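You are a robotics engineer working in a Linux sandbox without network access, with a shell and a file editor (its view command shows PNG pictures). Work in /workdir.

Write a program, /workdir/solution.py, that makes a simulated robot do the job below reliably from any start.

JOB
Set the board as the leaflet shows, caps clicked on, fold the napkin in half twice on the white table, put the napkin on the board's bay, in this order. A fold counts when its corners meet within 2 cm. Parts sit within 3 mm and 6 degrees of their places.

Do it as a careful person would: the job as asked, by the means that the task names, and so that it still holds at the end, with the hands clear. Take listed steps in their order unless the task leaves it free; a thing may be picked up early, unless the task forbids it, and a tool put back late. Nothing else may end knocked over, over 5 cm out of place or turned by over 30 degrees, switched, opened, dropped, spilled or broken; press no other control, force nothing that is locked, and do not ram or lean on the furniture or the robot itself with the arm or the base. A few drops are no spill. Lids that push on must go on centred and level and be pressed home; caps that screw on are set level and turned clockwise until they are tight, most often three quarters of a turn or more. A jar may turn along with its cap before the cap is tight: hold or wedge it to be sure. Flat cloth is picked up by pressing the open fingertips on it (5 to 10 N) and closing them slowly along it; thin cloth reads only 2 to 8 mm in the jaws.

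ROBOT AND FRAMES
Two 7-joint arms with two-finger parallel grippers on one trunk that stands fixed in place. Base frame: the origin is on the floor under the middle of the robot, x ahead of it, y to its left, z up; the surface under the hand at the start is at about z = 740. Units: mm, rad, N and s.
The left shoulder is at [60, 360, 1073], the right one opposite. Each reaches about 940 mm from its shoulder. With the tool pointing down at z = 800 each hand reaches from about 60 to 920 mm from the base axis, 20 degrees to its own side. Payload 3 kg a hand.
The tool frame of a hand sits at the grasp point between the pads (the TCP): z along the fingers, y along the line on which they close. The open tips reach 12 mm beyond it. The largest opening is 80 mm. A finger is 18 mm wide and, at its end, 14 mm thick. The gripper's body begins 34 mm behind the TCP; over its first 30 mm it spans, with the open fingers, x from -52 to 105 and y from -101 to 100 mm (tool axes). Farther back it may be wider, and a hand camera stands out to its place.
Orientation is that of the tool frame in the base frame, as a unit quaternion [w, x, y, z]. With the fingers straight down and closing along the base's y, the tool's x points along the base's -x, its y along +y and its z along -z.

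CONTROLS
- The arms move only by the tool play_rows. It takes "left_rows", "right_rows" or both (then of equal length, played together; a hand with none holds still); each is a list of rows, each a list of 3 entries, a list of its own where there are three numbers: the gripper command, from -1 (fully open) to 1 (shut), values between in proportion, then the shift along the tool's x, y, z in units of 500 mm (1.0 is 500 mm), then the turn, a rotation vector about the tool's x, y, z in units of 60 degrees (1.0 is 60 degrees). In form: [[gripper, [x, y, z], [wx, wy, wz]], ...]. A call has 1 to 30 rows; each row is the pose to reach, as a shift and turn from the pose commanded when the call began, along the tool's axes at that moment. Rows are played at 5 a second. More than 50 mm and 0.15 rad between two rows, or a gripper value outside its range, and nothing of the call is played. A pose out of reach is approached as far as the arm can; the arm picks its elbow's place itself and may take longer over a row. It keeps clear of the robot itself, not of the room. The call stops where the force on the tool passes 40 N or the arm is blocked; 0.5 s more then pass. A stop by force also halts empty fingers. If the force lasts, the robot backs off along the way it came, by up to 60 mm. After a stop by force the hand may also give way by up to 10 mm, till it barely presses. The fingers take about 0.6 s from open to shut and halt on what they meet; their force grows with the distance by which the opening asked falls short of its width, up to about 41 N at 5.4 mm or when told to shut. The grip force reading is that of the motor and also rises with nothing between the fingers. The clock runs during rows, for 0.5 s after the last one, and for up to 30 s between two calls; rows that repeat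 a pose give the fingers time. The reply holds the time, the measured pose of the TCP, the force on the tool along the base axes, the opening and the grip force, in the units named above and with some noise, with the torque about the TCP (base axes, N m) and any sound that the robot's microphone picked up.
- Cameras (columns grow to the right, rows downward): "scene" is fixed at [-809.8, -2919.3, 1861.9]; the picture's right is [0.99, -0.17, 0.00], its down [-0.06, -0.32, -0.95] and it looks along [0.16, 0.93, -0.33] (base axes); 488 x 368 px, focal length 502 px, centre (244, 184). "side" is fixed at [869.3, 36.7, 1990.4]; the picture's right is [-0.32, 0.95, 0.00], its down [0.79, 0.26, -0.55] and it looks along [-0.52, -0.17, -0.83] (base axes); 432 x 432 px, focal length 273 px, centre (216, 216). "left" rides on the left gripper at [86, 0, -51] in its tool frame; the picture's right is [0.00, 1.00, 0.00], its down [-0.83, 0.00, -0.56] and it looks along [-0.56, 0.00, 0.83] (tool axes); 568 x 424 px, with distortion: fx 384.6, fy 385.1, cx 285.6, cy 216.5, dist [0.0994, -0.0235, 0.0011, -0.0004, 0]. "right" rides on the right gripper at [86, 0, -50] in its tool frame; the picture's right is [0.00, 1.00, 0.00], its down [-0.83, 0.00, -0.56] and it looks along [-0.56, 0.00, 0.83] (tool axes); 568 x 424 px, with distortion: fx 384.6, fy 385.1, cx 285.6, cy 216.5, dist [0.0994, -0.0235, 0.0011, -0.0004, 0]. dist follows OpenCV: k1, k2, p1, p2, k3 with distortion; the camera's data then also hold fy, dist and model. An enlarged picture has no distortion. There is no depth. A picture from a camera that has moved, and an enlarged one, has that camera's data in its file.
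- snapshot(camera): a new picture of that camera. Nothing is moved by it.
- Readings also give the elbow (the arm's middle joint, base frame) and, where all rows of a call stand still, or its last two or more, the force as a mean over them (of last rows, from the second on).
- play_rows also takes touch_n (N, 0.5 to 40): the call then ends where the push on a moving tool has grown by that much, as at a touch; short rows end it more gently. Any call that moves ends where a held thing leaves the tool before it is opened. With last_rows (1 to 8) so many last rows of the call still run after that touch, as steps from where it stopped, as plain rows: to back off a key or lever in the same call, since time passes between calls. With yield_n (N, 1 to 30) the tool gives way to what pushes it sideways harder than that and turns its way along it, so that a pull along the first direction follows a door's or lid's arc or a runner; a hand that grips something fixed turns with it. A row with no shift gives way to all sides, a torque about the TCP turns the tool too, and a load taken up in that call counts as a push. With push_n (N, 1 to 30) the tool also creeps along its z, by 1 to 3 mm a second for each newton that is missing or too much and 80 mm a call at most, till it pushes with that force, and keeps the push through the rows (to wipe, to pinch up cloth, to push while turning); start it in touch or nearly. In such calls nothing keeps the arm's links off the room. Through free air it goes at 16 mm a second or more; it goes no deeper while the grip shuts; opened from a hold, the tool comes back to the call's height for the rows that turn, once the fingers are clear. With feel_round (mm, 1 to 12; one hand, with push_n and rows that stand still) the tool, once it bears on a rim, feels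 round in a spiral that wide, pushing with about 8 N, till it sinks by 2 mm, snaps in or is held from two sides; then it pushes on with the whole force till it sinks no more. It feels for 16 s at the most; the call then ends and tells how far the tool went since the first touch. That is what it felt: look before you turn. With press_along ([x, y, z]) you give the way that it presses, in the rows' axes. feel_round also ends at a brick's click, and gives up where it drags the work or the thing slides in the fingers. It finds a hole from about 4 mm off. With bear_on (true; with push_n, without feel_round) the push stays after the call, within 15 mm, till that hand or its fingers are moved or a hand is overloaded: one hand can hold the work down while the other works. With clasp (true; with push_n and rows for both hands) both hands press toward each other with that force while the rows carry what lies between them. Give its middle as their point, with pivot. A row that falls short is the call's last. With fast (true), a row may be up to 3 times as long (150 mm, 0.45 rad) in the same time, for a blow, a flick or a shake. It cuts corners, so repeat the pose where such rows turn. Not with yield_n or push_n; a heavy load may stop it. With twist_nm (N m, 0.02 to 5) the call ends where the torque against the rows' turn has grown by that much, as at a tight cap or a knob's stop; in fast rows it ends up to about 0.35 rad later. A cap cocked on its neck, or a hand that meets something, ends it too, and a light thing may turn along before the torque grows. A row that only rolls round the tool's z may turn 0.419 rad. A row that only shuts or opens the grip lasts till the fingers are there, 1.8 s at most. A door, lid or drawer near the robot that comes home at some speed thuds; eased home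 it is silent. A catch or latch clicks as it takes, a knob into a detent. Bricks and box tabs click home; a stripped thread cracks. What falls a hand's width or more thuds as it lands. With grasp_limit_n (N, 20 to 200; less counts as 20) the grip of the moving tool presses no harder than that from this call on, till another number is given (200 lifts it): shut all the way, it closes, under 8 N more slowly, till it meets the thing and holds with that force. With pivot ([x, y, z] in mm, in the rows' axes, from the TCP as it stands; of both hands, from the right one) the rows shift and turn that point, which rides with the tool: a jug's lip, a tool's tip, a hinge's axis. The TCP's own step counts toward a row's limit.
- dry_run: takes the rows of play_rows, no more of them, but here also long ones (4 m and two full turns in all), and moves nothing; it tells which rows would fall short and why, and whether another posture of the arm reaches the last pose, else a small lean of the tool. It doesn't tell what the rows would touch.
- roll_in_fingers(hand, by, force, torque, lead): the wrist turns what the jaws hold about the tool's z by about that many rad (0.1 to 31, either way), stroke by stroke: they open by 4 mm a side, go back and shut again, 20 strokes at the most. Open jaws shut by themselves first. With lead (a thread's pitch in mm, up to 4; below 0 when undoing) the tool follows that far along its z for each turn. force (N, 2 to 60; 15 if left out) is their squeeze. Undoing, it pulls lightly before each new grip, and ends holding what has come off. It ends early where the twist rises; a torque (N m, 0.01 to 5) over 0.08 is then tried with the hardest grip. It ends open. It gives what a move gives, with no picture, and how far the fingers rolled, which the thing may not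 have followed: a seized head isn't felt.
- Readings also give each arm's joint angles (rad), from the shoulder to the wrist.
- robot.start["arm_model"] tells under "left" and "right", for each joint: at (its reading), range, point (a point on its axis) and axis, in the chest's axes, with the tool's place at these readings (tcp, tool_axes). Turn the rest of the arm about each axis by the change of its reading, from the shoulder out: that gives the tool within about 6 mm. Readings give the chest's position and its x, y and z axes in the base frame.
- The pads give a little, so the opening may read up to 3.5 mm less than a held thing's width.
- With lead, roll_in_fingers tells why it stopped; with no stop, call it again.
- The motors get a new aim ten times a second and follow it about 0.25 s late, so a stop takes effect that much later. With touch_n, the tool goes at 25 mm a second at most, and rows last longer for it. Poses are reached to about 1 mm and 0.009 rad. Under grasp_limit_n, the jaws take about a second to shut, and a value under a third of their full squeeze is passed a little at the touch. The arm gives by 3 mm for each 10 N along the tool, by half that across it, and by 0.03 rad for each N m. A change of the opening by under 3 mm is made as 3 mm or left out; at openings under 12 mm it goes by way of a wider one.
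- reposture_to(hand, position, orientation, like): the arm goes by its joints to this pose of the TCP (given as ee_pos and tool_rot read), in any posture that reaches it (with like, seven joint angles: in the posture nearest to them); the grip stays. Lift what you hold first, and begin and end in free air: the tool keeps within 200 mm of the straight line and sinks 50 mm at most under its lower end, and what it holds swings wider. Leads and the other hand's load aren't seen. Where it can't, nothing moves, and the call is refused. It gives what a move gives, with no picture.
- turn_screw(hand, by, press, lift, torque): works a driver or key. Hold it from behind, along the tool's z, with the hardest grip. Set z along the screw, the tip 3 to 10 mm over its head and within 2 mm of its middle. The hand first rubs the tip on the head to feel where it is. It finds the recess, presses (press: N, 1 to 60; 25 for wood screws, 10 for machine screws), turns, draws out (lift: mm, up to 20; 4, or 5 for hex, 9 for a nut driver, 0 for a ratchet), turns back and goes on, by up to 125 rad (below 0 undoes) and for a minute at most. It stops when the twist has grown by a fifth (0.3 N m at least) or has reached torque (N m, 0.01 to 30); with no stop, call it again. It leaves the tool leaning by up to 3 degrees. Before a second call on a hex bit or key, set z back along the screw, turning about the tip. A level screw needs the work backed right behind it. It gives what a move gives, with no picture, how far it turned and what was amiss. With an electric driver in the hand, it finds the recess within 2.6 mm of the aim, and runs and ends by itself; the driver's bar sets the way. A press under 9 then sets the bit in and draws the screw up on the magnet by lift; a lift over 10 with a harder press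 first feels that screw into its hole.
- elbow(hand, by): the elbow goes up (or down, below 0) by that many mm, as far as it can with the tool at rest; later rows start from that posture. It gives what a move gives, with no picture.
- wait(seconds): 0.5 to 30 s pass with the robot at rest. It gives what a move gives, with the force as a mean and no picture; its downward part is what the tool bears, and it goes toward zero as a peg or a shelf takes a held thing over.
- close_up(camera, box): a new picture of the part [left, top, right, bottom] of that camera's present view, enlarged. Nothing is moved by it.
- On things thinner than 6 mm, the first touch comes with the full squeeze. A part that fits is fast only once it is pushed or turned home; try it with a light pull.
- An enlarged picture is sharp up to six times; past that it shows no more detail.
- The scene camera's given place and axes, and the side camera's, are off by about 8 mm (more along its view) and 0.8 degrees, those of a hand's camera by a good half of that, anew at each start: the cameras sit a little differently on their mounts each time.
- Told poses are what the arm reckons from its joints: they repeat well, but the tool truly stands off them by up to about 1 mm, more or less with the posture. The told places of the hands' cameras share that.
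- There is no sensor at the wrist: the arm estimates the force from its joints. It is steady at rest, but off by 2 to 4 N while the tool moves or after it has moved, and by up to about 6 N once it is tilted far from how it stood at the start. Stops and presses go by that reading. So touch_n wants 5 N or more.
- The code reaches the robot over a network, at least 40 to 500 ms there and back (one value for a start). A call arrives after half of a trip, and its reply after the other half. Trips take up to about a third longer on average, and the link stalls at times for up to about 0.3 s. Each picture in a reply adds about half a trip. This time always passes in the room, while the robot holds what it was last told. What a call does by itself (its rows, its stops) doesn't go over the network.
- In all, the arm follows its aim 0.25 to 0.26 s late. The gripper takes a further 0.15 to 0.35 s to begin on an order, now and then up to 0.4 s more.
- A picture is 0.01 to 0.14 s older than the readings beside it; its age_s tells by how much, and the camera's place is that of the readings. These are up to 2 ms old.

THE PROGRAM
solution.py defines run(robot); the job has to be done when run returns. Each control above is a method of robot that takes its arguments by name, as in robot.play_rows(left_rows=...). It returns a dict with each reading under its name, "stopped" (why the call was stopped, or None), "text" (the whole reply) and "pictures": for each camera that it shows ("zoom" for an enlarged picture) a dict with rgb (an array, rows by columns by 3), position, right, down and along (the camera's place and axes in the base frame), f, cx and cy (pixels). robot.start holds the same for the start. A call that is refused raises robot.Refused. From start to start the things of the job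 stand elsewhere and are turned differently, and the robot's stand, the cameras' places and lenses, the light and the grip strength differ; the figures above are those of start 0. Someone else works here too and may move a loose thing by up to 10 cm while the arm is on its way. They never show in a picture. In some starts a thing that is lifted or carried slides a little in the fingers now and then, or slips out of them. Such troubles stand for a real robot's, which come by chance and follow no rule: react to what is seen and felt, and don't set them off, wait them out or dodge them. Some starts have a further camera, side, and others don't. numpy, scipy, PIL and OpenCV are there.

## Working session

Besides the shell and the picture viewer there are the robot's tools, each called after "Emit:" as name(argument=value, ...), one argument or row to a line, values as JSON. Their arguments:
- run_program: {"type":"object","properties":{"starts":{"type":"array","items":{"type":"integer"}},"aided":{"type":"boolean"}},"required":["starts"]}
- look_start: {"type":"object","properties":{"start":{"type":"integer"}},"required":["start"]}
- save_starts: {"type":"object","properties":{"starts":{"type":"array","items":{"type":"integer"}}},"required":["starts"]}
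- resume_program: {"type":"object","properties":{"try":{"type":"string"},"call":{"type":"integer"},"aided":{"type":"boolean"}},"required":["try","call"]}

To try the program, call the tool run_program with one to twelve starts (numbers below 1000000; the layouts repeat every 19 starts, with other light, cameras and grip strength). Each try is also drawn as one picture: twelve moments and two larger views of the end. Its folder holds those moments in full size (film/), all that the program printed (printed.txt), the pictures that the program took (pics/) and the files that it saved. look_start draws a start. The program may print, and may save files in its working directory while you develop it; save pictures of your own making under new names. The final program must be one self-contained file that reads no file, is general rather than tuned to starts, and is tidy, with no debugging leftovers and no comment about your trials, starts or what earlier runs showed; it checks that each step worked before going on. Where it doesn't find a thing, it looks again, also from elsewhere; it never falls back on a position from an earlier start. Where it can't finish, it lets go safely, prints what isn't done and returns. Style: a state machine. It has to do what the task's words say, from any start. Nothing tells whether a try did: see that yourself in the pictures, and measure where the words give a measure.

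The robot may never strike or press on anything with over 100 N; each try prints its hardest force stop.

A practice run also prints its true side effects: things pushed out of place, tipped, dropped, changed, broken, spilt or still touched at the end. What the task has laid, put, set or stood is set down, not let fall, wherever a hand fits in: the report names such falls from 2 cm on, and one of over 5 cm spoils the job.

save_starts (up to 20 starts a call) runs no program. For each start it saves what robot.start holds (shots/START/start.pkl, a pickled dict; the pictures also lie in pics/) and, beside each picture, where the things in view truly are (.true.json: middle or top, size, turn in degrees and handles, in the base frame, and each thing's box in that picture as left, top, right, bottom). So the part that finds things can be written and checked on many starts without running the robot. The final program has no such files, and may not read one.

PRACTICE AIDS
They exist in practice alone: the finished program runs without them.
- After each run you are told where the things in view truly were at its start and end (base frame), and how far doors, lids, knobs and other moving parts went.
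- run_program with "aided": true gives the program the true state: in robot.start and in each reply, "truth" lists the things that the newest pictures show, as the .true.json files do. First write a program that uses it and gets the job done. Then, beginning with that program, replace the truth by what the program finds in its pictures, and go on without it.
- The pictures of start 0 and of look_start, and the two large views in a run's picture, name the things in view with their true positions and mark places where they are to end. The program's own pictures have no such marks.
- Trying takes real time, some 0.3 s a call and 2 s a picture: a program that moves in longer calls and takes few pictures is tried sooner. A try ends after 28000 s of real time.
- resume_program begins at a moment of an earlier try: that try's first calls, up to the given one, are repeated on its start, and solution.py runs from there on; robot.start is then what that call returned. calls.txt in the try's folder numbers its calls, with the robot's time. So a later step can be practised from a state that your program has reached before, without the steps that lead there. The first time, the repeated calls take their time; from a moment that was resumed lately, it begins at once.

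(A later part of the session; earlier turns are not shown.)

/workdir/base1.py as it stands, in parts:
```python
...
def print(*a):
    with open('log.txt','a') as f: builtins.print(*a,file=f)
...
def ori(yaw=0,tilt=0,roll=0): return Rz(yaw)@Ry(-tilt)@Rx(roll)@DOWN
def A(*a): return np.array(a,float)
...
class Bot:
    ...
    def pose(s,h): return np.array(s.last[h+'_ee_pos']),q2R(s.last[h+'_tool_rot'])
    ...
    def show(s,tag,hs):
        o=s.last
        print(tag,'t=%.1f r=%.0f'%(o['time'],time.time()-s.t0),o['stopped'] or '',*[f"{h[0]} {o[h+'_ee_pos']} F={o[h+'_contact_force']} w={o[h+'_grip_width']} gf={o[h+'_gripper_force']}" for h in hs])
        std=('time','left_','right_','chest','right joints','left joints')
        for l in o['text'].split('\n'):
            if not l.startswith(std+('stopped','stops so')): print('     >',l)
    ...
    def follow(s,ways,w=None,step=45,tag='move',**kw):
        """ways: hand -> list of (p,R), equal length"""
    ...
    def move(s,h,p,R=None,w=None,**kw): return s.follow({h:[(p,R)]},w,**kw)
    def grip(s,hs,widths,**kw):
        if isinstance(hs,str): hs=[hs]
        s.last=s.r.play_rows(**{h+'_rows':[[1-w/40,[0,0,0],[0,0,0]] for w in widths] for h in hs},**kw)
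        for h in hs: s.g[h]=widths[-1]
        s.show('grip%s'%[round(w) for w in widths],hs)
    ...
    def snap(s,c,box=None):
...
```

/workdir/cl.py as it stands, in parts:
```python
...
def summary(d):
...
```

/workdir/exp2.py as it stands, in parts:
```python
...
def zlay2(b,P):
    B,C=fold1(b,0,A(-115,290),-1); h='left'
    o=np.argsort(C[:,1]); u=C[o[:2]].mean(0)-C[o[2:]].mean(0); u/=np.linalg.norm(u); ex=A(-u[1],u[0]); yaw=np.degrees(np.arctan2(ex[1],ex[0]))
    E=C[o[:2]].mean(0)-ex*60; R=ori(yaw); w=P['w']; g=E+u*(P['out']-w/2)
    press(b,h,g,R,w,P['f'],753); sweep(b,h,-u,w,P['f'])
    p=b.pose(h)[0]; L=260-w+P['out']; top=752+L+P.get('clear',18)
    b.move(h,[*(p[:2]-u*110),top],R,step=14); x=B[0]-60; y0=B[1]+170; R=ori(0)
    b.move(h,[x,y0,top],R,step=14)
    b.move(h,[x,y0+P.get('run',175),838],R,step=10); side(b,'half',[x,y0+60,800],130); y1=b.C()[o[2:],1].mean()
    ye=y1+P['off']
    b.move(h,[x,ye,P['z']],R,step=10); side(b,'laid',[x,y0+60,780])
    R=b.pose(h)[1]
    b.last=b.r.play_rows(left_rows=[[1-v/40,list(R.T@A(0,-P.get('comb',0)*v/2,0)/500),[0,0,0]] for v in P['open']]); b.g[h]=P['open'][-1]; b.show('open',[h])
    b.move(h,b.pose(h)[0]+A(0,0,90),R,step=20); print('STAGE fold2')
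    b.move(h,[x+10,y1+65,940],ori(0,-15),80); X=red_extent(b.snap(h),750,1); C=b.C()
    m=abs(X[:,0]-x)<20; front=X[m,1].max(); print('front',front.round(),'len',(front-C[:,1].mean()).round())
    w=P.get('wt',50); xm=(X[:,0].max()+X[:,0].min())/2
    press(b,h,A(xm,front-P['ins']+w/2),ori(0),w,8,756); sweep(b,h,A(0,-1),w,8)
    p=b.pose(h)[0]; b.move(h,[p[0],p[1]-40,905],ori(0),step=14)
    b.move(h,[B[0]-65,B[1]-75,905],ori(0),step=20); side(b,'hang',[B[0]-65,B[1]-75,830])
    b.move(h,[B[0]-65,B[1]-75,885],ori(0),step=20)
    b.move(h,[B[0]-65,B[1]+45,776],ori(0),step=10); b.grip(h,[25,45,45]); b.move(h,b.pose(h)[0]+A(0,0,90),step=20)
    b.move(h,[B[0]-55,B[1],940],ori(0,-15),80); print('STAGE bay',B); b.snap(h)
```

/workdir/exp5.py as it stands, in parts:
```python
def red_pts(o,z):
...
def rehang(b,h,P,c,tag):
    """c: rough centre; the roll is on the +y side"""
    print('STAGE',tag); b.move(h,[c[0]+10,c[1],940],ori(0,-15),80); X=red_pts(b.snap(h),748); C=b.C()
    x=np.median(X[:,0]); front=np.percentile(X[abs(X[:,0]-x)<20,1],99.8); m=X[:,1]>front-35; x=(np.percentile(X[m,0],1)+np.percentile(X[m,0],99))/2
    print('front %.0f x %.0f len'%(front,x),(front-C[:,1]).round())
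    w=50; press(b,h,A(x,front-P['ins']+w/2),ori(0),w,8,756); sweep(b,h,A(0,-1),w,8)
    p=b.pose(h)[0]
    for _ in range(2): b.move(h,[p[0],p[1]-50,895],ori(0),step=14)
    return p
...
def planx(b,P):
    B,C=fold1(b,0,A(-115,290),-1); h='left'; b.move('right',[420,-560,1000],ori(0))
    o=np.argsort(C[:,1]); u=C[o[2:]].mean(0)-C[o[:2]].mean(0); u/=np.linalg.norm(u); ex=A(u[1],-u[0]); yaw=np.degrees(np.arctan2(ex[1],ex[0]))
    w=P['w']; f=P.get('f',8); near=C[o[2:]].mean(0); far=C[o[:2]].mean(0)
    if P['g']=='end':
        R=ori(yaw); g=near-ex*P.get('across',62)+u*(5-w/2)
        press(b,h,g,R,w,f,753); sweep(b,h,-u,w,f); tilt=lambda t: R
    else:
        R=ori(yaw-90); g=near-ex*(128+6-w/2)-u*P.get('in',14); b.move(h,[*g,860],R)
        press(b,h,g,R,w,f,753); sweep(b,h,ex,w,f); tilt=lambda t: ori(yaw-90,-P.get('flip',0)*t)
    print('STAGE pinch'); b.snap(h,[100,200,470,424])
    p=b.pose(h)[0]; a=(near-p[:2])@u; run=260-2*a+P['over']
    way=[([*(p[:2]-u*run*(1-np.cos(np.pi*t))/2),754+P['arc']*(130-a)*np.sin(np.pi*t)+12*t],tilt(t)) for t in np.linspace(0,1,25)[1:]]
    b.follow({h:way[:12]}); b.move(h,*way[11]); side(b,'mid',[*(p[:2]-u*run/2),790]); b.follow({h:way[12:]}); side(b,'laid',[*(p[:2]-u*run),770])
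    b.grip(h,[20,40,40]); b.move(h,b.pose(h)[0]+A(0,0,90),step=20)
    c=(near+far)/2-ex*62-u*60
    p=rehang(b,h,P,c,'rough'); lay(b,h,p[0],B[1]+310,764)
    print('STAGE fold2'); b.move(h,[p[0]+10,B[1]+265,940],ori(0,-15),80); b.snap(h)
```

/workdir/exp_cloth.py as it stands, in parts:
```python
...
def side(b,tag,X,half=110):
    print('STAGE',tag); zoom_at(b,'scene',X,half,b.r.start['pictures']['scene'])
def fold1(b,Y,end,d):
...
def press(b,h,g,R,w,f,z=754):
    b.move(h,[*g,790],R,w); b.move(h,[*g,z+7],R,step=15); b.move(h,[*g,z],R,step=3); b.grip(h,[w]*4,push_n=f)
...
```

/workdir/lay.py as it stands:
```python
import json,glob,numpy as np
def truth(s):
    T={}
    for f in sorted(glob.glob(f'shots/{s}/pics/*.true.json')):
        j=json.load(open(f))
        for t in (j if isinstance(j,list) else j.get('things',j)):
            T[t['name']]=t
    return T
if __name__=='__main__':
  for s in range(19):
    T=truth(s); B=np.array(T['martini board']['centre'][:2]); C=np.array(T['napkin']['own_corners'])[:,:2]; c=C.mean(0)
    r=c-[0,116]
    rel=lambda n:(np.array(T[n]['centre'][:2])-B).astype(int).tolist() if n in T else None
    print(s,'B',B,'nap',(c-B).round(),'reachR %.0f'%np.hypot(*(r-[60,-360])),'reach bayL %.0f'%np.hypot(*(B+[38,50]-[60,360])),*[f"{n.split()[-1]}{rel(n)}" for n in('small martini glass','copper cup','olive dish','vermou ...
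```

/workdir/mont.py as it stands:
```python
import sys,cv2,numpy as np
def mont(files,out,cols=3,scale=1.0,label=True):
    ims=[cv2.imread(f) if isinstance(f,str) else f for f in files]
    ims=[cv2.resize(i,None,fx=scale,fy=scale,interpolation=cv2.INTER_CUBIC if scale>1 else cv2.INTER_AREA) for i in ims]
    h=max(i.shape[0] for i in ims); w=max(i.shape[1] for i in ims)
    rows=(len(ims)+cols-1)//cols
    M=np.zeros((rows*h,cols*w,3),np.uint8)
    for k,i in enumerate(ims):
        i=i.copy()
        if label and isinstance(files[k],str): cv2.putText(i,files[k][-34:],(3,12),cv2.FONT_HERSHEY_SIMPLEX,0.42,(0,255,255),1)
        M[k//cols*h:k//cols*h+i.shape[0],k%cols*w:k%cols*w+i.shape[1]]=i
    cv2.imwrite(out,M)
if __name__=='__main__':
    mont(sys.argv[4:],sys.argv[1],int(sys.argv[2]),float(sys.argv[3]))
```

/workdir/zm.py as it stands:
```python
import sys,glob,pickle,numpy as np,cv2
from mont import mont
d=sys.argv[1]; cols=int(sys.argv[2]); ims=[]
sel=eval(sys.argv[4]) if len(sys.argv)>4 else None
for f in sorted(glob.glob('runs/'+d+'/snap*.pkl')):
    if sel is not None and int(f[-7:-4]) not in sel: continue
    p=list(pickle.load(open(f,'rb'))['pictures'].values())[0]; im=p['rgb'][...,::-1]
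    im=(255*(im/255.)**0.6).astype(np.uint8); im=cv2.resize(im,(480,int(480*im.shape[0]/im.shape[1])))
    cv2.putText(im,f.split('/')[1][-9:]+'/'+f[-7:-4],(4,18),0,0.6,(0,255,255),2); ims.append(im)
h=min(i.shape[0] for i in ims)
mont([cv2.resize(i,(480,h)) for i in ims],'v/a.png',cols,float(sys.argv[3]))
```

```bash
cd /workdir; python lay.py; ls start0/pics; cat shots/0/pics/000_side.true.json | head -c 3500
```

```text
0 B [ 515. -160.] nap [-40. 268.] reachR 543 reach bayL 681 glass[160, 382] cup[137, 157] dish[-64, -151] atomiser[-131, -170] carafe[262, -179] stopper[250, 339] cap[206, -30] holder[145, 264] leaflet[412, 24]
1 B [ 565. -110.] nap [-40. 268.] reachR 614 reach bayL 686 glass[144, 388] cup[197, 162] dish[3, -149] atomiser[216, -145] carafe[209, -81] stopper[207, 349] cap[39, 153] holder[145, 264] leafletNone
2 B [ 565. -210.] nap [-61. 322.] reachR 569 reach bayL 752 glass[220, 344] cup[213, 184] dish[142, -204] atomiser[61, -177] carafe[210, -103] stopper[197, 11] cap[67, 139] holderNone leafletNone
3 B [665. -60.] nap [-40. 268.] reachR 723 reach bayL 742 glass[190, 465] cup[170, 163] dish[-33, -153] atomiser[-124, -168] carafe[182, -154] stopper[51, 267] cap[201, -71] holder[145, 264] leafletNone
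4 B [ 615. -110.] nap [-40. 268.] reachR 653 reach bayL 727 glass[179, 490] cup[218, 244] dish[62, -222] atomiser[-175, -194] carafe[-121, -146] stopper[54, 241] cap[2, 224] holder[145, 264] leafletNone
5 B [ 565. -160.] nap [-53. 275.] reachR 577 reach bayL 718 glass[252, 331] cup[204, 159] dish[-18, -173] atomiser[-127, -195] carafe[212, 61] stopper[162, 449] cap[217, 322] holder[152, 284] leafletNone
6 B [ 565. -210.] nap [-48. 308.] reachR 572 reach bayL 752 glass[249, 444] cup[166, 164] dish[-92, -177] atomiser[-4, -195] carafe[149, -164] stopper[172, 394] cap[233, 223] holder[145, 264] leafletNone
7 B [ 465. -210.] nap [-62. 278.] reachR 463 reach bayL 683 glass[251, 380] cup[215, 218] dish[-40, -178] atomiser[91, -165] carafe[168, -173] stopperNone capNone holder[138, 298] leaflet[376, 21]
8 B [ 615. -160.] nap [-40. 268.] reachR 623 reach bayL 757 glass[58, 442] cup[152, 164] dish[275, -171] atomiser[15, -165] carafe[-48, -152] stopper[56, 169] cap[229, 357] holder[145, 264] leafletNone
9 B [ 615. -110.] nap [-40. 268.] reachR 653 reach bayL 727 glass[168, 378] cup[208, 168] dish[167, -158] atomiser[-166, -140] carafe[80, -153] stopper[229, 280] cap[46, 301] holder[145, 264] leafletNone
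10 B [ 615. -160.] nap [-38. 340.] reachR 669 reach bayL 757 glass[162, 425] cup[157, 157] dish[-56, -216] atomiser[164, -154] carafe[88, -183] stopper[205, 215] cap[15, 136] holder[145, 264] leafletNone
11 B [ 515. -160.] nap [-40. 268.] reachR 543 reach bayL 681 glass[118, 459] cup[159, 159] dish[-8, -175] atomiser[132, -144] carafe[227, -200] stopperNone cap[211, -26] holder[145, 264] leafletNone
12 B [565. -10.] nap [-41. 268.] reachR 683 reach bayL 630 glass[247, 390] cup[74, 465] dish[85, -173] atomiser[-78, -169] carafe[217, -101] stopper[46, 312] cap[56, 199] holder[145, 264] leafletNone
13 B [ 565. -210.] nap [-40. 268.] reachR 554 reach bayL 752 glass[186, 440] cup[216, 113] dish[156, -159] atomiser[-92, -184] carafe[82, -170] stopper[233, 220] cap[32, 229] holder[145, 264] leafletNone
14 B [ 565. -110.] nap [-40. 268.] reachR 614 reach bayL 686 glass[237, 389] cup[111, 510] dish[25, -166] atomiser[-52, -189] carafe[166, -163] stopper[178, 164] cap[43, 221] holder[145, 264] leaflet[325, 29]
15 B [ 615. -160.] nap [-40. 268.] reachR 623 reach bayL 757 glass[190, 373] cup[67, 439] dish[16, -155] atomiser[-169, -154] carafe[174, -169] stopper[142, 165] cap[92, 246] holder[145, 264] leafletNone
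16 B [ 465. -160.] nap [-40. 268.] reachR 506 reach bayL 646 glass[231, 359] cup[122, 153] dish[19, -161] atomiser[-157, -196] carafe[153, -173] stopperNone capNone holder[145, 264] leaflet[303, 28]
17 B [ 515. -210.] nap [-58. 278.] reachR 505 reach bayL 717 glass[243, 300] cup[131, 504] dish[-156, -158] atomiser[193, -208] carafe[-82, -152] stopper[126, 381] cap[127, 428] holder[145, 264] leaflet[389, 16]
18 B [615. -60.] nap [-47. 326.] reachR 720 reach bayL 699 glass[143, 432] cup[135, 169] dish[-91, -198] atomiser[215, -165] carafe[69, -151] stopper[52, 131] cap[222, 321] holderNone leafletNone
000_left.json
000_left.png
000_right.json
000_right.png
000_scene.json
000_scene.png
000_side.json
000_side.png
{"time_s": 0.0, "things": [{"name": "small martini glass", "centre": [675.0, 222.0, 796.0], "size": [58.0, 55.0, 112.0], "yaw": 63.0, "tilt": 0, "foot_top_z": [740.0, 852.0], "box": [270, 350, 290, 369]}, {"name": "copper cup", "centre": [652.0, -3.0, 761.0], "size": [56.0, 56.0, 42.0], "yaw": 176.0, "tilt": 0, "foot_top_z": [740.0, 782.0], "box": [219, 328, 233, 344]}, {"name": "olive dish", "centre": [451.0, -311.0, 753.0], "size": [48.0, 48.0, 27.0], "yaw": 174.0, "tilt": 0, "foot_top_z": [740.0, 767.0], "box": [172, 266, 182, 277]}, {"name": "vermouth atomiser", "centre": [384.0, -330.0, 778.0], "size": [21.0, 21.0, 77.0], "yaw": -99.0, "tilt": 0, "foot_top_z": [740.0, 817.0], "box": [176, 252, 181, 261]}, {"name": "small carafe", "centre": [777.0, -339.0, 784.0], "size": [41.0, 41.0, 88.0], "yaw": -33.0, "tilt": 0, "foot_top_z": [740.0, 828.0], "box": [134, 333, 146, 345]}, {"name": "carafe stopper", "centre": [765.0, 179.0, 752.0], "size": [22.0, 22.0, 24.0], "yaw": 30.0, "tilt": 0, "foot_top_z": [740.0, 764.0], "box": [259, 379, 265, 385]}, {"name": "atomiser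 cap", "centre": [721.0, -190.0, 752.0], "size": [21.0, 21.0, 24.0], "yaw": -12.0, "tilt": 0, "foot_top_z": [740.0, 764.0]}, {"name": "napkin", "centre": [478.0, 105.0, 740.0], "corners": [[345.0, 241.0, 741.0], [341.0, -19.0, 742.0], [604.0, -26.0, 741.0], [608.0, 234.0, 741.0]], "top_z": 742.0, "own_corners": [[345.0, 241.0, 741.0], [341.0, -19.0, 742.0], [604.0, -26.0, 741.0], [608.0, 234.0, 741.0]], "lies_open": 1.0, "box": [224, 270, 282, 341]}, {"name": "white table", "top": [675.0, 410.0, 740.0], "size": [1590.0, 730.0], "yaw": 90.0}, {"name": "board's bay", "top": [450.0, -160.0, 753.0], "size": [192.0, 188.0], "yaw": -90.0}, {"name": "plum bitters bottle", "centre": [607.0, -495.0, 792.0], "size": [45.0, 45.0, 104.0], "yaw": 12.0, "tilt": 0, "foot_top_z": [740.0, 844.0], "box": [119, 281, 133, 296]}, {"name": "lemon bitters bottle", "centre": [525.0, -495.0, 792.0], "size": [45.0, 45.0, 104.0], "yaw": 12.0, "tilt": 0, "foot_top_z": [740.0, 844.0]}, {"name": "small holder", "centre": [660.0, 104.0, 746.0], "size": [100.0, 36.0, 12.0], "yaw": -90.0, "tilt": 0, "foot_top_z": [740.0, 752.0], "box": [237, 339, 263, 356]}, {"name": "orange bitters bottle", "centre": [690.0, -495.0, 792.0], "size": [45.0, 45.0, 104.0], "yaw": 0.0, "tilt": 0, "foot_top_z": [740.0, 844.0], "box": [109, 299, 124, 313]}, {"name": "martini board", "centre": [515.0, -160.0, 751.0], "size": [210.0, 335.0, 22.0], "yaw": -90.0, "tilt": 0, "foot_top_z": [740.0, 762.0], "box": [166, 255, 235, 340]}, {"name": "leaflet", "centre": [927.0, -136.0, 873.0], "size": [420.0, 193.0, 265.0], "yaw": -91.0, "tilt": 0, "foot_top_z": [740.0, 1005.0], "box": [88, 352, 231, 432]}]}
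```

View /workdir/start0/pics/000_side.png

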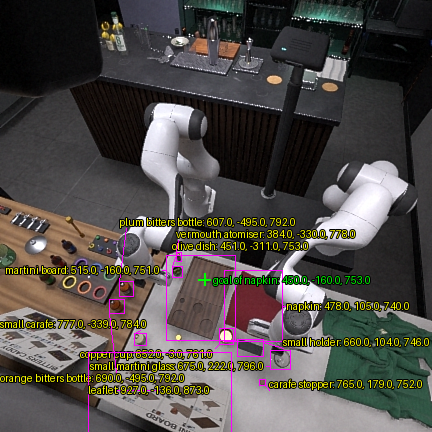

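```bash
cd /workdir; python - <<'E'
import cl
for s in (247,252): cl.summary('runs/022_start%d'%s)
E
cat runs/022_start247/calls.txt | cut -c1-110 | head -60; python zm.py 022_start247 3 0.8
```

```text
== runs/022_start247
{'g': 'end', 'w': 54, 'over': 6, 'arc': 0.9, 'ins': 32}
  fold1       [[511,261,741],[510,0,741],[515,1,741],[510,260,742]] 757.0 0.53 spread 261 | 79.9/0.0 79.9/0.1
  pinch       [[506,236,743],[510,2,741],[514,3,741],[501,240,759]] 762.0 0.47 spread 239 | 3.8/33.2
  mid         [[504,151,822],[510,1,741],[514,2,741],[500,157,839]] 845.0 0.31 spread 184 | 3.8/32.5
  laid        [[508,56,751],[510,2,741],[515,1,742],[504,63,764]] 788.0 0.26 spread 67 | 3.8/33.0
  rough       [[507,1,757],[510,2,741],[515,1,742],[504,-8,741]] 785.0 0.27 spread 19 | 79.9/0.0
   front 126 x 457 len [125. 124. 125. 134.]
  hang        [[511,-8,785],[493,30,769],[505,13,770],[490,0,766]] 902.0 0.09 spread 45 | 2.4/32.5
  fold2       [[517,56,754],[490,73,740],[513,50,741],[499,43,741]] 780.0 0.26 spread 35 | 79.9/0.1
== runs/022_start252
{'g': 'end', 'w': 54, 'over': 6, 'arc': 0.9, 'ins': 32, 'across': 80}
  fold1       [[562,259,741],[559,-1,741],[565,-1,741],[560,259,742]] 757.0 0.53 spread 260 | 79.8/0.0 80.0/0.0
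  pinch       [[548,250,745],[559,0,741],[564,1,741],[546,248,761]] 761.0 0.47 spread 250 | 3.5/34.5
  mid         [[543,164,819],[559,-1,741],[564,0,741],[544,166,830]] 842.0 0.32 spread 190 | 3.5/35.1
  laid        [[556,61,747],[559,0,741],[564,0,741],[554,64,757]] 784.0 0.26 spread 67 | 3.5/35.1
  rough       [[558,-6,756],[559,0,741],[564,0,741],[556,-14,741]] 782.0 0.27 spread 17 | 79.5/0.1
   front 119 x 508 len [125. 119. 119. 133.]
  hang        [[566,-1,786],[553,12,775],[553,8,771],[550,-5,763]] 903.0 0.09 spread 28 | 2.9/16.6
  fold2       [[581,72,743],[560,75,741],[560,60,741],[561,48,741]] 769.0 0.27 spread 31 | 80.0/0.0
1 3.1 s play_rows
2 4.6 s play_rows
3 5.8 s play_rows
4 7.2 s play_rows
5 8.8 s play_rows
6 11.8 s play_rows
7 14.8 s play_rows
8 18.4 s play_rows
9 22.8 s play_rows
10 25.0 s play_rows
11 26.6 s play_rows
12 29.8 s play_rows
13 30.1 s snapshot
14 33.2 s play_rows
15 35.0 s play_rows
16 36.4 s play_rows
17 37.8 s play_rows
18 39.4 s play_rows
19 43.4 s play_rows
20 45.4 s play_rows
21 45.7 s close_up
22 49.1 s play_rows
23 50.1 s play_rows
24 50.4 s close_up
25 53.7 s play_rows
26 54.0 s close_up
27 56.1 s play_rows
28 58.0 s play_rows
29 59.4 s play_rows
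30 59.7 s snapshot
31 61.4 s play_rows
32 62.6 s play_rows
33 64.0 s play_rows
34 65.6 s play_rows
35 69.6 s play_rows
36 75.6 s play_rows
37 78.6 s play_rows
38 79.6 s play_rows
39 81.0 s play_rows
40 81.3 s close_up
41 86.3 s play_rows
42 88.3 s play_rows
43 90.1 s play_rows
44 91.5 s play_rows
45 91.8 s snapshot
```

View /workdir/v/a.png

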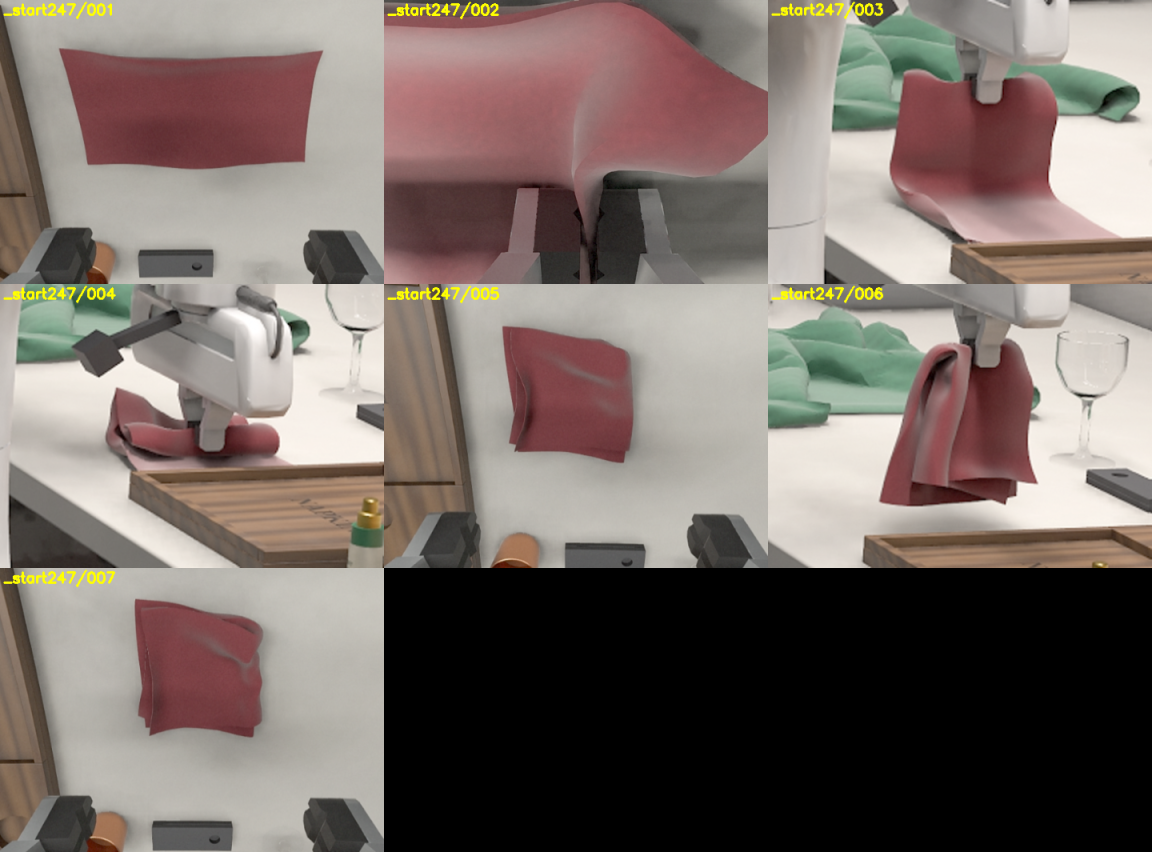

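```bash
cd /workdir; cat > exp6.py <<'E'
def top(b,h,c,tag):
    print('STAGE',tag); b.move(h,[c[0]+10,c[1],940],ori(0,-15),80); return b.snap(h)
def sweep2(b,h,d,w,f,end):
    R=b.pose(h)[1]
    b.last=b.r.play_rows(**{h+'_rows':[[1-x/40,list(R.T@A(*d,0)*(w-x)/2/500),[0,0,0]] for x in np.repeat(np.linspace(w,12,9)[1:],2)]},push_n=f); b.show('sweep',[h])
    b.grip(h,[end,end],push_n=f)
def go(b,h,way,**k):
    for _ in range(3):
        b.follow({h:way},**k)
        if not b.last['stopped']: return
        p=b.pose(h)[0]; i=int(np.argmin([np.linalg.norm(np.array(q)-p) for q,R in way])); way=way[min(i+1,len(way)-1):]
def plany(b,P):
    B,C=fold1(b,0,A(-115,290),-1); h='left'; b.move('right',[420,-560,1000],ori(0))
    s=P['side']; o=np.argsort(s*C[:,1]); near=C[o[2:]].mean(0); far=C[o[:2]].mean(0); u=(near-far)/np.linalg.norm(near-far); ex=s*A(u[1],-u[0]); yaw=np.degrees(np.arctan2(ex[1],ex[0]))
    w=P['w']; f=P['f']; R=ori(yaw,0,-s*P['roll']); g=near-ex*P['across']+u*(5-w/2)
    b.move(h,[*g,790],R,w); b.move(h,[*g,760],R,step=15); T0=A(*b.last[h+'_torque']); F0=A(*b.last[h+'_contact_force']); b.move(h,[*g,753],R,step=3); b.grip(h,[w]*4,push_n=f)
    print('  dT',(100*(A(*b.last[h+'_torque'])-T0)).round(),'dF',A(*b.last[h+'_contact_force'])-F0,'z',b.pose(h)[0][2])
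    sweep2(b,h,-u,w,f,P['end'])
    print('STAGE pinch'); b.snap(h,[100,200,470,424])
    p=b.pose(h)[0]; a=(near-p[:2])@u; run=260-2*a+P['over']
    way=[([*(p[:2]-u*run*(1-np.cos(np.pi*t))/2),754+P['arc']*(130-a)*np.sin(np.pi*t)+(P['ze']-754)*t],ori(yaw,0,s*P['flip']*t)) for t in np.linspace(0,1,25)[1:]]
    go(b,h,way); side(b,'laid',[*(p[:2]-u*run),770])
    b.grip(h,[20,40,40]); b.move(h,b.pose(h)[0]+A(0,0,90),step=20)
    c=(near+far)/2-ex*62-u*60
    top(b,h,c,'fold2'); C=b.C(); k=C.mean(0)+u*16-ex*14
    b.move(h,[*k,800],ori(yaw-90),30); b.move(h,[*k,757],step=8); b.grip(h,[30]*4,push_n=5); b.move(h,[*k,820],step=8)
    X=red_pts(top(b,h,c,'ironed'),748); C=b.C()
    if s>0: return
    x=np.median(X[:,0]); front=np.percentile(X[abs(X[:,0]-x)<20,1],0.2); m=X[:,1]<front+35; x=(np.percentile(X[m,0],1)+np.percentile(X[m,0],99))/2
    print('front %.0f x %.0f len'%(front,x),(front-C[:,1]).round())
    w=P['wr']; press(b,h,A(x,front+P['ins']-w/2),ori(0),w,6,756); sweep2(b,h,A(0,1),w,6,0)
    p=b.pose(h)[0]; L=C[:,1].mean()-p[1]; e=A(B[0]-65,B[1]+62-L); zt=P['zt']
    go(b,h,[([p[0],p[1]-15,zt],ori(0)),([e[0],e[1]+20,zt],ori(0))],step=10); side(b,'drag',[*e+A(0,50),770])
    go(b,h,[([*e,772],ori(0))],step=6); b.grip(h,[20,40,40]); b.move(h,b.pose(h)[0]+A(0,0,90),step=20)
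    b.move(h,[B[0]-90,B[1]+20,940],ori(0,-15),80); print('STAGE bay',B); b.snap(h)
E
cat > par.py <<'E'
Z=dict(fn=plany,side=-1,w=54,f=8,roll=1.5,across=62,end=0,over=4,arc=0.9,ze=766,flip=0,wr=50,ins=36,zt=792)
PARAMS={285:Z,290:{**Z,'end':4},291:{**Z,'roll':3},302:{**Z,'end':5,'ins':44,'wr':58},304:{**Z,'end':3,'roll':0.7,'zt':800},309:{**Z,'flip':30,'over':-2},310:{**Z,'side':1,'end':4},321:{**Z,'across':45,'ins':44,'wr':58}}
E
cat base1.py exp_cloth.py exp5.py exp6.py par.py > solution.py; python -c "print([s%19 for s in (285,290,291,302,304,309,310,321)])"
```

```text
[0, 5, 6, 17, 0, 5, 6, 17]
```

Emit:
run_program(
  starts=[285,290,291,302,304,309,310,321],
  aided=true,
)

```text
start 285: the program ran to its end; ended at 102 s after 47 calls; force stops 0; side effects: none; picture: runs/023_start285/film.png
truly, at the start (base frame, mm): small martini glass middle [675.0, 222.0, 796.0], turned 63.0 degrees; copper cup middle [652.0, -3.0, 761.0], turned 176.0 degrees; olive dish middle [451.0, -311.0, 753.0], turned 174.0 degrees; vermouth atomiser middle [384.0, -330.0, 778.0], turned -99.0 degrees; small carafe middle [777.0, -339.0, 784.0], turned -33.0 degrees; carafe stopper middle [765.0, 179.0, 752.0], turned 30.0 degrees; atomiser cap middle [721.0, -190.0, 752.0], turned -12.0 degrees; napkin middle [478.0, 105.0, 740.0], its own corners [[345.0, 241.0, 741.0], [341.0, -19.0, 742.0], [604.0, -26.0, 741.0], [608.0, 234.0, 741.0]], 100% lying open; white table top [675.0, 410.0, 740.0], turned 90.0 degrees; board's bay top [450.0, -160.0, 753.0], turned -90.0 degrees; plum bitters bottle middle [607.0, -495.0, 792.0], turned 12.0 degrees; small holder middle [660.0, 104.0, 746.0], turned -90.0 degrees; martini board middle [515.0, -160.0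, 751.0], turned -90.0 degrees; lemon bitters bottle middle [525.0, -495.0, 792.0], turned 12.0 degrees; orange bitters bottle middle [690.0, -495.0, 792.0], turned 0.0 degrees; leaflet middle [927.0, -136.0, 873.0], turned -91.0 degrees
truly, at the end (base frame, mm): small martini glass middle [675.0, 222.0, 796.0], turned 63.0 degrees; copper cup middle [652.0, -3.0, 761.0], turned 176.0 degrees; olive dish middle [451.0, -311.0, 753.0], turned 174.0 degrees; vermouth atomiser middle [384.0, -330.0, 778.0], turned -99.0 degrees; small carafe middle [777.0, -339.0, 784.0], turned -33.0 degrees; carafe stopper middle [765.0, 179.0, 752.0], turned 30.0 degrees; napkin middle [454.0, -104.0, 761.0], its own corners [[519.0, -41.0, 758.0], [508.0, -165.0, 759.0], [498.0, -18.0, 741.0], [516.0, -42.0, 762.0]], 30% lying open; white table top [675.0, 410.0, 740.0], turned 90.0 degrees; board's bay top [450.0, -160.0, 753.0], turned -90.0 degrees; martini board middle [515.0, -160.0, 751.0], turned -90.0 degrees; green dasher middle [464.0, -570.0, 772.0], turned 90.0 degrees; orange dasher middle [464.0, -520.0, 772.0], turned 90.0 degrees; red dust cap middle [412.0, -570.0, 757.0], turned 90.0 degrees; blue dust cap middle [412.0, -520.0, 757.0], turned 90.0 degrees; purple dasher middle [464.0, -620.0, 772.0], turned 90.0 degrees; yellow dust cap middle [412.0, -620.0, 757.0], turned 90.0 degrees

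start 290: the program ran to its end; ended at 88 s after 47 calls; force stops 0; side effects: none; picture: runs/023_start290/film.png
truly, at the start (base frame, mm): small martini glass middle [817.0, 171.0, 796.0], turned 115.0 degrees; copper cup middle [769.0, -1.0, 761.0], turned -139.0 degrees; olive dish middle [547.0, -333.0, 753.0], turned -118.0 degrees; vermouth atomiser middle [438.0, -355.0, 778.0], turned -178.0 degrees; small carafe middle [777.0, -99.0, 784.0], turned 155.0 degrees; carafe stopper middle [727.0, 289.0, 752.0], turned 71.0 degrees; atomiser cap middle [782.0, 162.0, 752.0], turned 30.0 degrees; napkin middle [517.0, 113.0, 740.0], its own corners [[362.0, 224.0, 741.0], [402.0, -32.0, 742.0], [662.0, 5.0, 741.0], [622.0, 262.0, 741.0]], 100% lying open; white table top [725.0, 410.0, 740.0], turned 90.0 degrees; board's bay top [500.0, -160.0, 753.0], turned -90.0 degrees; small holder middle [717.0, 124.0, 746.0], turned -83.0 degrees; martini board middle [565.0, -160.0, 751.0], turned -90.0 degrees; lemon bitters bottle middle [575.0, -495.0, 792.0], turned 12.0 degrees; plum bitters bottle middle [657.0, -495.0, 792.0], turned 12.0 degrees; green t-shirt middle [554.0, 601.0, 753.0], its own corners (two of the hem, then the upper outer ends) [[749.0, 376.0, 742.0], [749.0, 796.0, 741.0], [429.0, 855.0, 752.0], [444.0, 368.0, 776.0]], the middle of its top edge [417.0, 611.0, 743.0], 45% lying open; orange bitters bottle middle [740.0, -495.0, 792.0], turned 0.0 degrees
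truly, at the end (base frame, mm): small martini glass middle [817.0, 171.0, 796.0], turned 115.0 degrees; copper cup middle [769.0, -1.0, 761.0], turned -139.0 degrees; olive dish middle [547.0, -333.0, 753.0], turned -118.0 degrees; vermouth atomiser middle [438.0, -355.0, 778.0], turned -178.0 degrees; small carafe middle [777.0, -99.0, 784.0], turned 155.0 degrees; napkin middle [499.0, -111.0, 760.0], its own corners [[554.0, -32.0, 764.0], [582.0, -143.0, 758.0], [532.0, -96.0, 767.0], [549.0, -38.0, 772.0]], 29% lying open; white table top [725.0, 410.0, 740.0], turned 90.0 degrees; board's bay top [500.0, -160.0, 753.0], turned -90.0 degrees; martini board middle [565.0, -160.0, 751.0], turned -90.0 degrees; red dust cap middle [462.0, -570.0, 757.0], turned 90.0 degrees; blue dust cap middle [462.0, -520.0, 757.0], turned 90.0 degrees; yellow dust cap middle [462.0, -620.0, 757.0], turned 90.0 degrees; green dasher middle [514.0, -570.0, 772.0], turned 90.0 degrees; orange dasher middle [514.0, -520.0, 772.0], turned 90.0 degrees; purple dasher middle [514.0, -620.0, 772.0], turned 90.0 degrees; purple dust cap middle [462.0, -670.0, 757.0], turned 90.0 degrees

start 291: the program ran to its end; ended at 118 s after 47 calls; force stops 0; side effects: none; picture: runs/023_start291/film.png
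truly, at the start (base frame, mm): small martini glass middle [814.0, 233.0, 796.0], turned 113.0 degrees; copper cup middle [731.0, -47.0, 761.0], turned 79.0 degrees; olive dish middle [473.0, -387.0, 753.0], turned 62.0 degrees; vermouth atomiser middle [561.0, -405.0, 778.0], turned 94.0 degrees; small carafe middle [713.0, -374.0, 784.0], turned -126.0 degrees; carafe stopper middle [737.0, 184.0, 752.0], turned 158.0 degrees; atomiser cap middle [798.0, 13.0, 752.0], turned -44.0 degrees; napkin middle [521.0, 95.0, 740.0], its own corners [[396.0, 239.0, 741.0], [377.0, -20.0, 742.0], [639.0, -42.0, 741.0], [658.0, 217.0, 741.0]], 100% lying open; white table top [725.0, 360.0, 740.0], turned 90.0 degrees; board's bay top [500.0, -210.0, 753.0], turned -90.0 degrees; lemon bitters bottle middle [575.0, -545.0, 792.0], turned 12.0 degrees; martini board middle [565.0, -210.0, 751.0], turned -90.0 degrees; small holder middle [710.0, 54.0, 746.0], turned -90.0 degrees; orange dasher middle [514.0, -570.0, 772.0], turned 90.0 degrees; plum bitters bottle middle [657.0, -545.0, 792.0], turned 12.0 degrees; blue dust cap middle [462.0, -570.0, 757.0], turned 90.0 degrees
truly, at the end (base frame, mm): small martini glass middle [814.0, 233.0, 796.0], turned 113.0 degrees; copper cup middle [731.0, -47.0, 761.0], turned 79.0 degrees; olive dish middle [473.0, -387.0, 753.0], turned 62.0 degrees; vermouth atomiser middle [561.0, -405.0, 778.0], turned 94.0 degrees; small carafe middle [713.0, -374.0, 784.0], turned -126.0 degrees; napkin middle [500.0, -187.0, 759.0], its own corners [[556.0, -102.0, 770.0], [582.0, -221.0, 757.0], [540.0, -111.0, 766.0], [553.0, -110.0, 766.0]], 32% lying open; white table top [725.0, 360.0, 740.0], turned 90.0 degrees; board's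 bay top [500.0, -210.0, 753.0], turned -90.0 degrees; martini board middle [565.0, -210.0, 751.0], turned -90.0 degrees; blue dust cap middle [462.0, -570.0, 757.0], turned 90.0 degrees; red dust cap middle [462.0, -620.0, 757.0], turned 90.0 degrees; orange dasher middle [514.0, -570.0, 772.0], turned 90.0 degrees; green dasher middle [514.0, -620.0, 772.0], turned 90.0 degrees; lemon bitters bottle middle [575.0, -545.0, 792.0], turned 12.0 degrees; yellow dust cap middle [462.0, -670.0, 757.0], turned 90.0 degrees; purple dasher middle [514.0, -670.0, 772.0], turned 90.0 degrees

start 302: the program ran to its end; ended at 96 s after 48 calls; force stops 0; side effects: none; picture: runs/023_start302/film.png
truly, at the start (base frame, mm): small martini glass middle [758.0, 90.0, 796.0], turned 47.0 degrees; copper cup middle [646.0, 294.0, 761.0], turned 114.0 degrees; olive dish middle [359.0, -368.0, 753.0], turned 112.0 degrees; vermouth atomiser middle [708.0, -418.0, 778.0], turned 26.0 degrees; small carafe middle [433.0, -362.0, 784.0], turned 0.0 degrees; carafe stopper middle [641.0, 171.0, 752.0], turned 93.0 degrees; atomiser cap middle [642.0, 218.0, 752.0], turned 118.0 degrees; napkin middle [461.0, 66.0, 740.0], its own corners [[313.0, 186.0, 741.0], [340.0, -73.0, 742.0], [601.0, -49.0, 741.0], [575.0, 209.0, 741.0]], 100% lying open; white table top [675.0, 360.0, 740.0], turned 90.0 degrees; board's bay top [450.0, -210.0, 753.0], turned -90.0 degrees; plum bitters bottle middle [607.0, -545.0, 792.0], turned 12.0 degrees; lemon bitters bottle middle [525.0, -545.0, 792.0], turned 12.0 degrees; orange bitters bottle middle [690.0, -545.0, 792.0], turned 0.0 degrees; martini board middle [515.0, -210.0, 751.0], turned -90.0 degrees;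 small holder middle [660.0, 54.0, 746.0], turned -90.0 degrees; leaflet middle [904.0, -194.0, 873.0], turned -91.0 degrees
truly, at the end (base frame, mm): small martini glass middle [758.0, 90.0, 796.0], turned 47.0 degrees; copper cup middle [646.0, 294.0, 761.0], turned 114.0 degrees; olive dish middle [359.0, -368.0, 753.0], turned 112.0 degrees; vermouth atomiser middle [708.0, -418.0, 778.0], turned 26.0 degrees; small carafe middle [433.0, -362.0, 784.0], turned 0.0 degrees; napkin middle [457.0, -196.0, 758.0], its own corners [[516.0, -133.0, 754.0], [515.0, -149.0, 773.0], [521.0, -133.0, 756.0], [513.0, -140.0, 755.0]], 27% lying open; white table top [675.0, 360.0, 740.0], turned 90.0 degrees; board's bay top [450.0, -210.0, 753.0], turned -90.0 degrees; martini board middle [515.0, -210.0, 751.0], turned -90.0 degrees; orange dasher middle [464.0, -570.0, 772.0], turned 90.0 degrees; blue dust cap middle [412.0, -570.0, 757.0], turned 90.0 degrees; lemon bitters bottle middle [525.0, -545.0, 792.0], turned 12.0 degrees; green dasher middle [464.0, -620.0, 772.0], turned 90.0 degrees; red dust cap middle [412.0, -620.0, 757.0], turned 90.0 degrees; purple dasher middle [464.0, -670.0, 772.0], turned 90.0 degrees; yellow dust cap middle [412.0, -670.0, 757.0], turned 90.0 degrees

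start 304: the program ran to its end; ended at 107 s after 47 calls; force stops 0; side effects: none; picture: runs/023_start304/film.png
truly, at the start (base frame, mm): small martini glass middle [675.0, 222.0, 796.0], turned 63.0 degrees; copper cup middle [652.0, -3.0, 761.0], turned 176.0 degrees; olive dish middle [451.0, -311.0, 753.0], turned 174.0 degrees; vermouth atomiser middle [384.0, -330.0, 778.0], turned -99.0 degrees; small carafe middle [777.0, -339.0, 784.0], turned -33.0 degrees; carafe stopper middle [765.0, 179.0, 752.0], turned 30.0 degrees; atomiser cap middle [721.0, -190.0, 752.0], turned -12.0 degrees; napkin middle [478.0, 105.0, 740.0], its own corners [[345.0, 241.0, 741.0], [341.0, -19.0, 742.0], [604.0, -26.0, 741.0], [608.0, 234.0, 741.0]], 100% lying open; white table top [675.0, 410.0, 740.0], turned 90.0 degrees; board's bay top [450.0, -160.0, 753.0], turned -90.0 degrees; lemon bitters bottle middle [525.0, -495.0, 792.0], turned 12.0 degrees; plum bitters bottle middle [607.0, -495.0, 792.0], turned 12.0 degrees; orange bitters bottle middle [690.0, -495.0, 792.0], turned 0.0 degrees; small holder middle [660.0, 104.0, 746.0], turned -90.0 degrees; martini board middle [515.0, -160.0, 751.0], turned -90.0 degrees; bitters caddy middle [615.0, -680.0, 764.0], turned -90.0 degrees
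truly, at the end (base frame, mm): small martini glass middle [675.0, 222.0, 796.0], turned 63.0 degrees; copper cup middle [652.0, -3.0, 761.0], turned 176.0 degrees; olive dish middle [451.0, -311.0, 753.0], turned 174.0 degrees; vermouth atomiser middle [384.0, -330.0, 778.0], turned -99.0 degrees; small carafe middle [777.0, -339.0, 784.0], turned -33.0 degrees; napkin middle [451.0, -146.0, 757.0], its own corners [[512.0, -87.0, 754.0], [510.0, -94.0, 762.0], [499.0, -64.0, 754.0], [508.0, -92.0, 755.0]], 28% lying open; white table top [675.0, 410.0, 740.0], turned 90.0 degrees; board's bay top [450.0, -160.0, 753.0], turned -90.0 degrees; martini board middle [515.0, -160.0, 751.0], turned -90.0 degrees; green dasher middle [464.0, -570.0, 772.0], turned 90.0 degrees; orange dasher middle [464.0, -520.0, 772.0], turned 90.0 degrees; red dust cap middle [412.0, -570.0, 757.0], turned 90.0 degrees; blue dust cap middle [412.0, -520.0, 757.0], turned 90.0 degrees; purple dasher middle [464.0, -620.0, 772.0], turned 90.0 degrees; yellow dust cap middle [412.0, -620.0, 757.0], turned 90.0 degrees; lemon bitters bottle middle [525.0, -495.0, 792.0], turned 12.0 degrees

start 309: the program ran to its end; ended at 106 s after 47 calls; force stops 0; side effects: none; picture: runs/023_start309/film.png
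truly, at the start (base frame, mm): small martini glass middle [817.0, 171.0, 796.0], turned 115.0 degrees; copper cup middle [769.0, -1.0, 761.0], turned -139.0 degrees; olive dish middle [547.0, -333.0, 753.0], turned -118.0 degrees; vermouth atomiser middle [438.0, -355.0, 778.0], turned -178.0 degrees; small carafe middle [777.0, -99.0, 784.0], turned 155.0 degrees; carafe stopper middle [727.0, 289.0, 752.0], turned 71.0 degrees; atomiser cap middle [782.0, 162.0, 752.0], turned 30.0 degrees; napkin middle [517.0, 113.0, 740.0], its own corners [[362.0, 224.0, 741.0], [402.0, -32.0, 742.0], [662.0, 5.0, 741.0], [622.0, 262.0, 741.0]], 100% lying open; white table top [725.0, 410.0, 740.0], turned 90.0 degrees; board's bay top [500.0, -160.0, 753.0], turned -90.0 degrees; martini board middle [565.0, -160.0, 751.0], turned -90.0 degrees; small holder middle [717.0, 124.0, 746.0], turned -83.0 degrees; lemon bitters bottle middle [575.0, -495.0, 792.0], turned 12.0 degrees; plum bitters bottle middle [657.0, -495.0, 792.0], turned 12.0 degrees
truly, at the end (base frame, mm): small martini glass middle [817.0, 171.0, 796.0], turned 115.0 degrees; copper cup middle [769.0, -1.0, 761.0], turned -139.0 degrees; olive dish middle [547.0, -333.0, 753.0], turned -118.0 degrees; vermouth atomiser middle [438.0, -355.0, 778.0], turned -178.0 degrees; small carafe middle [777.0, -99.0, 784.0], turned 155.0 degrees; atomiser cap middle [782.0, 162.0, 752.0], turned 30.0 degrees; napkin middle [509.0, -152.0, 759.0], its own corners [[574.0, -88.0, 754.0], [573.0, -110.0, 766.0], [575.0, -96.0, 760.0], [570.0, -97.0, 756.0]], 25% lying open; white table top [725.0, 410.0, 740.0], turned 90.0 degrees; board's bay top [500.0, -160.0, 753.0], turned -90.0 degrees; martini board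 middle [565.0, -160.0, 751.0], turned -90.0 degrees; red dust cap middle [462.0, -570.0, 757.0], turned 90.0 degrees; blue dust cap middle [462.0, -520.0, 757.0], turned 90.0 degrees; yellow dust cap middle [462.0, -620.0, 757.0], turned 90.0 degrees; green dasher middle [514.0, -570.0, 772.0], turned 90.0 degrees; orange dasher middle [514.0, -520.0, 772.0], turned 90.0 degrees; purple dasher middle [514.0, -620.0, 772.0], turned 90.0 degrees

start 310: the program ran to its end; ended at 76 s after 33 calls; force stops 0; side effects: none; picture: runs/023_start310/film.png
truly, at the start (base frame, mm): small martini glass middle [814.0, 234.0, 796.0], turned 113.0 degrees; copper cup middle [731.0, -46.0, 761.0], turned 79.0 degrees; olive dish middle [473.0, -387.0, 753.0], turned 62.0 degrees; vermouth atomiser middle [561.0, -405.0, 778.0], turned 94.0 degrees; small carafe middle [714.0, -374.0, 784.0], turned -126.0 degrees; carafe stopper middle [737.0, 184.0, 752.0], turned 158.0 degrees; atomiser cap middle [798.0, 13.0, 752.0], turned -44.0 degrees; napkin middle [521.0, 96.0, 740.0], its own corners [[396.0, 239.0, 741.0], [377.0, -20.0, 742.0], [639.0, -42.0, 741.0], [658.0, 217.0, 741.0]], 100% lying open; white table top [725.0, 360.0, 740.0], turned 90.0 degrees; board's bay top [500.0, -210.0, 753.0], turned -90.0 degrees; lemon bitters bottle middle [575.0, -545.0, 792.0], turned 12.0 degrees; martini board middle [565.0, -210.0, 751.0], turned -90.0 degrees; plum bitters bottle middle [657.0, -545.0, 792.0], turned 12.0 degrees; orange bitters bottle middle [740.0, -545.0, 792.0], turned 0.0 degrees; small holder middle [710.0, 54.0, 746.0], turned -90.0 degrees; green t-shirt middle [554.0, 551.0, 753.0], its own corners (two of the hem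, then the upper outer ends) [[748.0, 326.0, 742.0], [749.0, 747.0, 741.0], [429.0, 805.0, 752.0], [444.0, 318.0, 776.0]], the middle of its top edge [417.0, 562.0, 743.0], 45% lying open
truly, at the end (base frame, mm): small martini glass middle [814.0, 234.0, 796.0], turned 113.0 degrees; copper cup middle [731.0, -46.0, 761.0], turned 79.0 degrees; olive dish middle [473.0, -387.0, 753.0], turned 62.0 degrees; vermouth atomiser middle [561.0, -405.0, 778.0], turned 94.0 degrees; small carafe middle [714.0, -374.0, 784.0], turned -126.0 degrees; carafe stopper middle [737.0, 184.0, 752.0], turned 158.0 degrees; napkin middle [502.0, 12.0, 745.0], its own corners [[565.0, -47.0, 749.0], [562.0, -44.0, 741.0], [566.0, -44.0, 742.0], [560.0, -54.0, 741.0]], 27% lying open; white table top [725.0, 360.0, 740.0], turned 90.0 degrees; board's bay top [500.0, -210.0, 753.0], turned -90.0 degrees; blue dust cap middle [462.0, -570.0, 757.0], turned 90.0 degrees; red dust cap middle [462.0, -620.0, 757.0], turned 90.0 degrees; orange dasher middle [514.0, -570.0, 772.0], turned 90.0 degrees; green dasher middle [514.0, -620.0, 772.0], turned 90.0 degrees; lemon bitters bottle middle [575.0, -545.0, 792.0], turned 12.0 degrees; yellow dust cap middle [462.0, -670.0, 757.0], turned 90.0 degrees; purple dasher middle [514.0, -670.0, 772.0], turned 90.0 degrees

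start 321: the program ran to its end; ended at 91 s after 47 calls; force stops 0; side effects: none; picture: runs/023_start321/film.png
truly, at the start (base frame, mm): small martini glass middle [758.0, 90.0, 796.0], turned 47.0 degrees; copper cup middle [646.0, 294.0, 761.0], turned 114.0 degrees; olive dish middle [359.0, -368.0, 753.0], turned 112.0 degrees; vermouth atomiser middle [708.0, -418.0, 778.0], turned 26.0 degrees; small carafe middle [433.0, -362.0, 784.0], turned 0.0 degrees; carafe stopper middle [641.0, 171.0, 752.0], turned 93.0 degrees; atomiser cap middle [642.0, 218.0, 752.0], turned 118.0 degrees; napkin middle [461.0, 66.0, 740.0], its own corners [[313.0, 186.0, 741.0], [340.0, -73.0, 742.0], [601.0, -49.0, 741.0], [575.0, 209.0, 741.0]], 100% lying open; white table top [675.0, 360.0, 740.0], turned 90.0 degrees; board's bay top [450.0, -210.0, 753.0], turned -90.0 degrees; martini board middle [515.0, -210.0, 751.0], turned -90.0 degrees; small holder middle [660.0, 54.0, 746.0], turned -90.0 degrees; lemon bitters bottle middle [525.0, -545.0, 792.0], turned 12.0 degrees; plum bitters bottle middle [607.0, -545.0, 792.0], turned 12.0 degrees; orange bitters bottle middle [690.0, -545.0, 792.0], turned 0.0 degrees
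truly, at the end (base frame, mm): small martini glass middle [758.0, 90.0, 796.0], turned 47.0 degrees; copper cup middle [646.0, 294.0, 761.0], turned 114.0 degrees; olive dish middle [359.0, -368.0, 753.0], turned 112.0 degrees; vermouth atomiser middle [708.0, -418.0, 778.0], turned 26.0 degrees; small carafe middle [433.0, -362.0, 784.0], turned 0.0 degrees; napkin middle [446.0, -197.0, 759.0], its own corners [[502.0, -132.0, 754.0], [472.0, -156.0, 767.0], [484.0, -109.0, 765.0], [498.0, -134.0, 755.0]], 26% lying open; board's bay top [450.0, -210.0, 753.0], turned -90.0 degrees; martini board middle [515.0, -210.0, 751.0], turned -90.0 degrees; orange dasher middle [464.0, -570.0, 772.0], turned 90.0 degrees; blue dust cap middle [412.0, -570.0, 757.0], turned 90.0 degrees; lemon bitters bottle middle [525.0, -545.0, 792.0], turned 12.0 degrees; green dasher middle [464.0, -620.0, 772.0], turned 90.0 degrees; red dust cap middle [412.0, -620.0, 757.0], turned 90.0 degrees; purple dasher middle [464.0, -670.0, 772.0], turned 90.0 degrees; yellow dust cap middle [412.0, -670.0, 757.0], turned 90.0 degrees; dasher holder middle [438.0, -695.0, 747.0], turned -90.0 degrees
```

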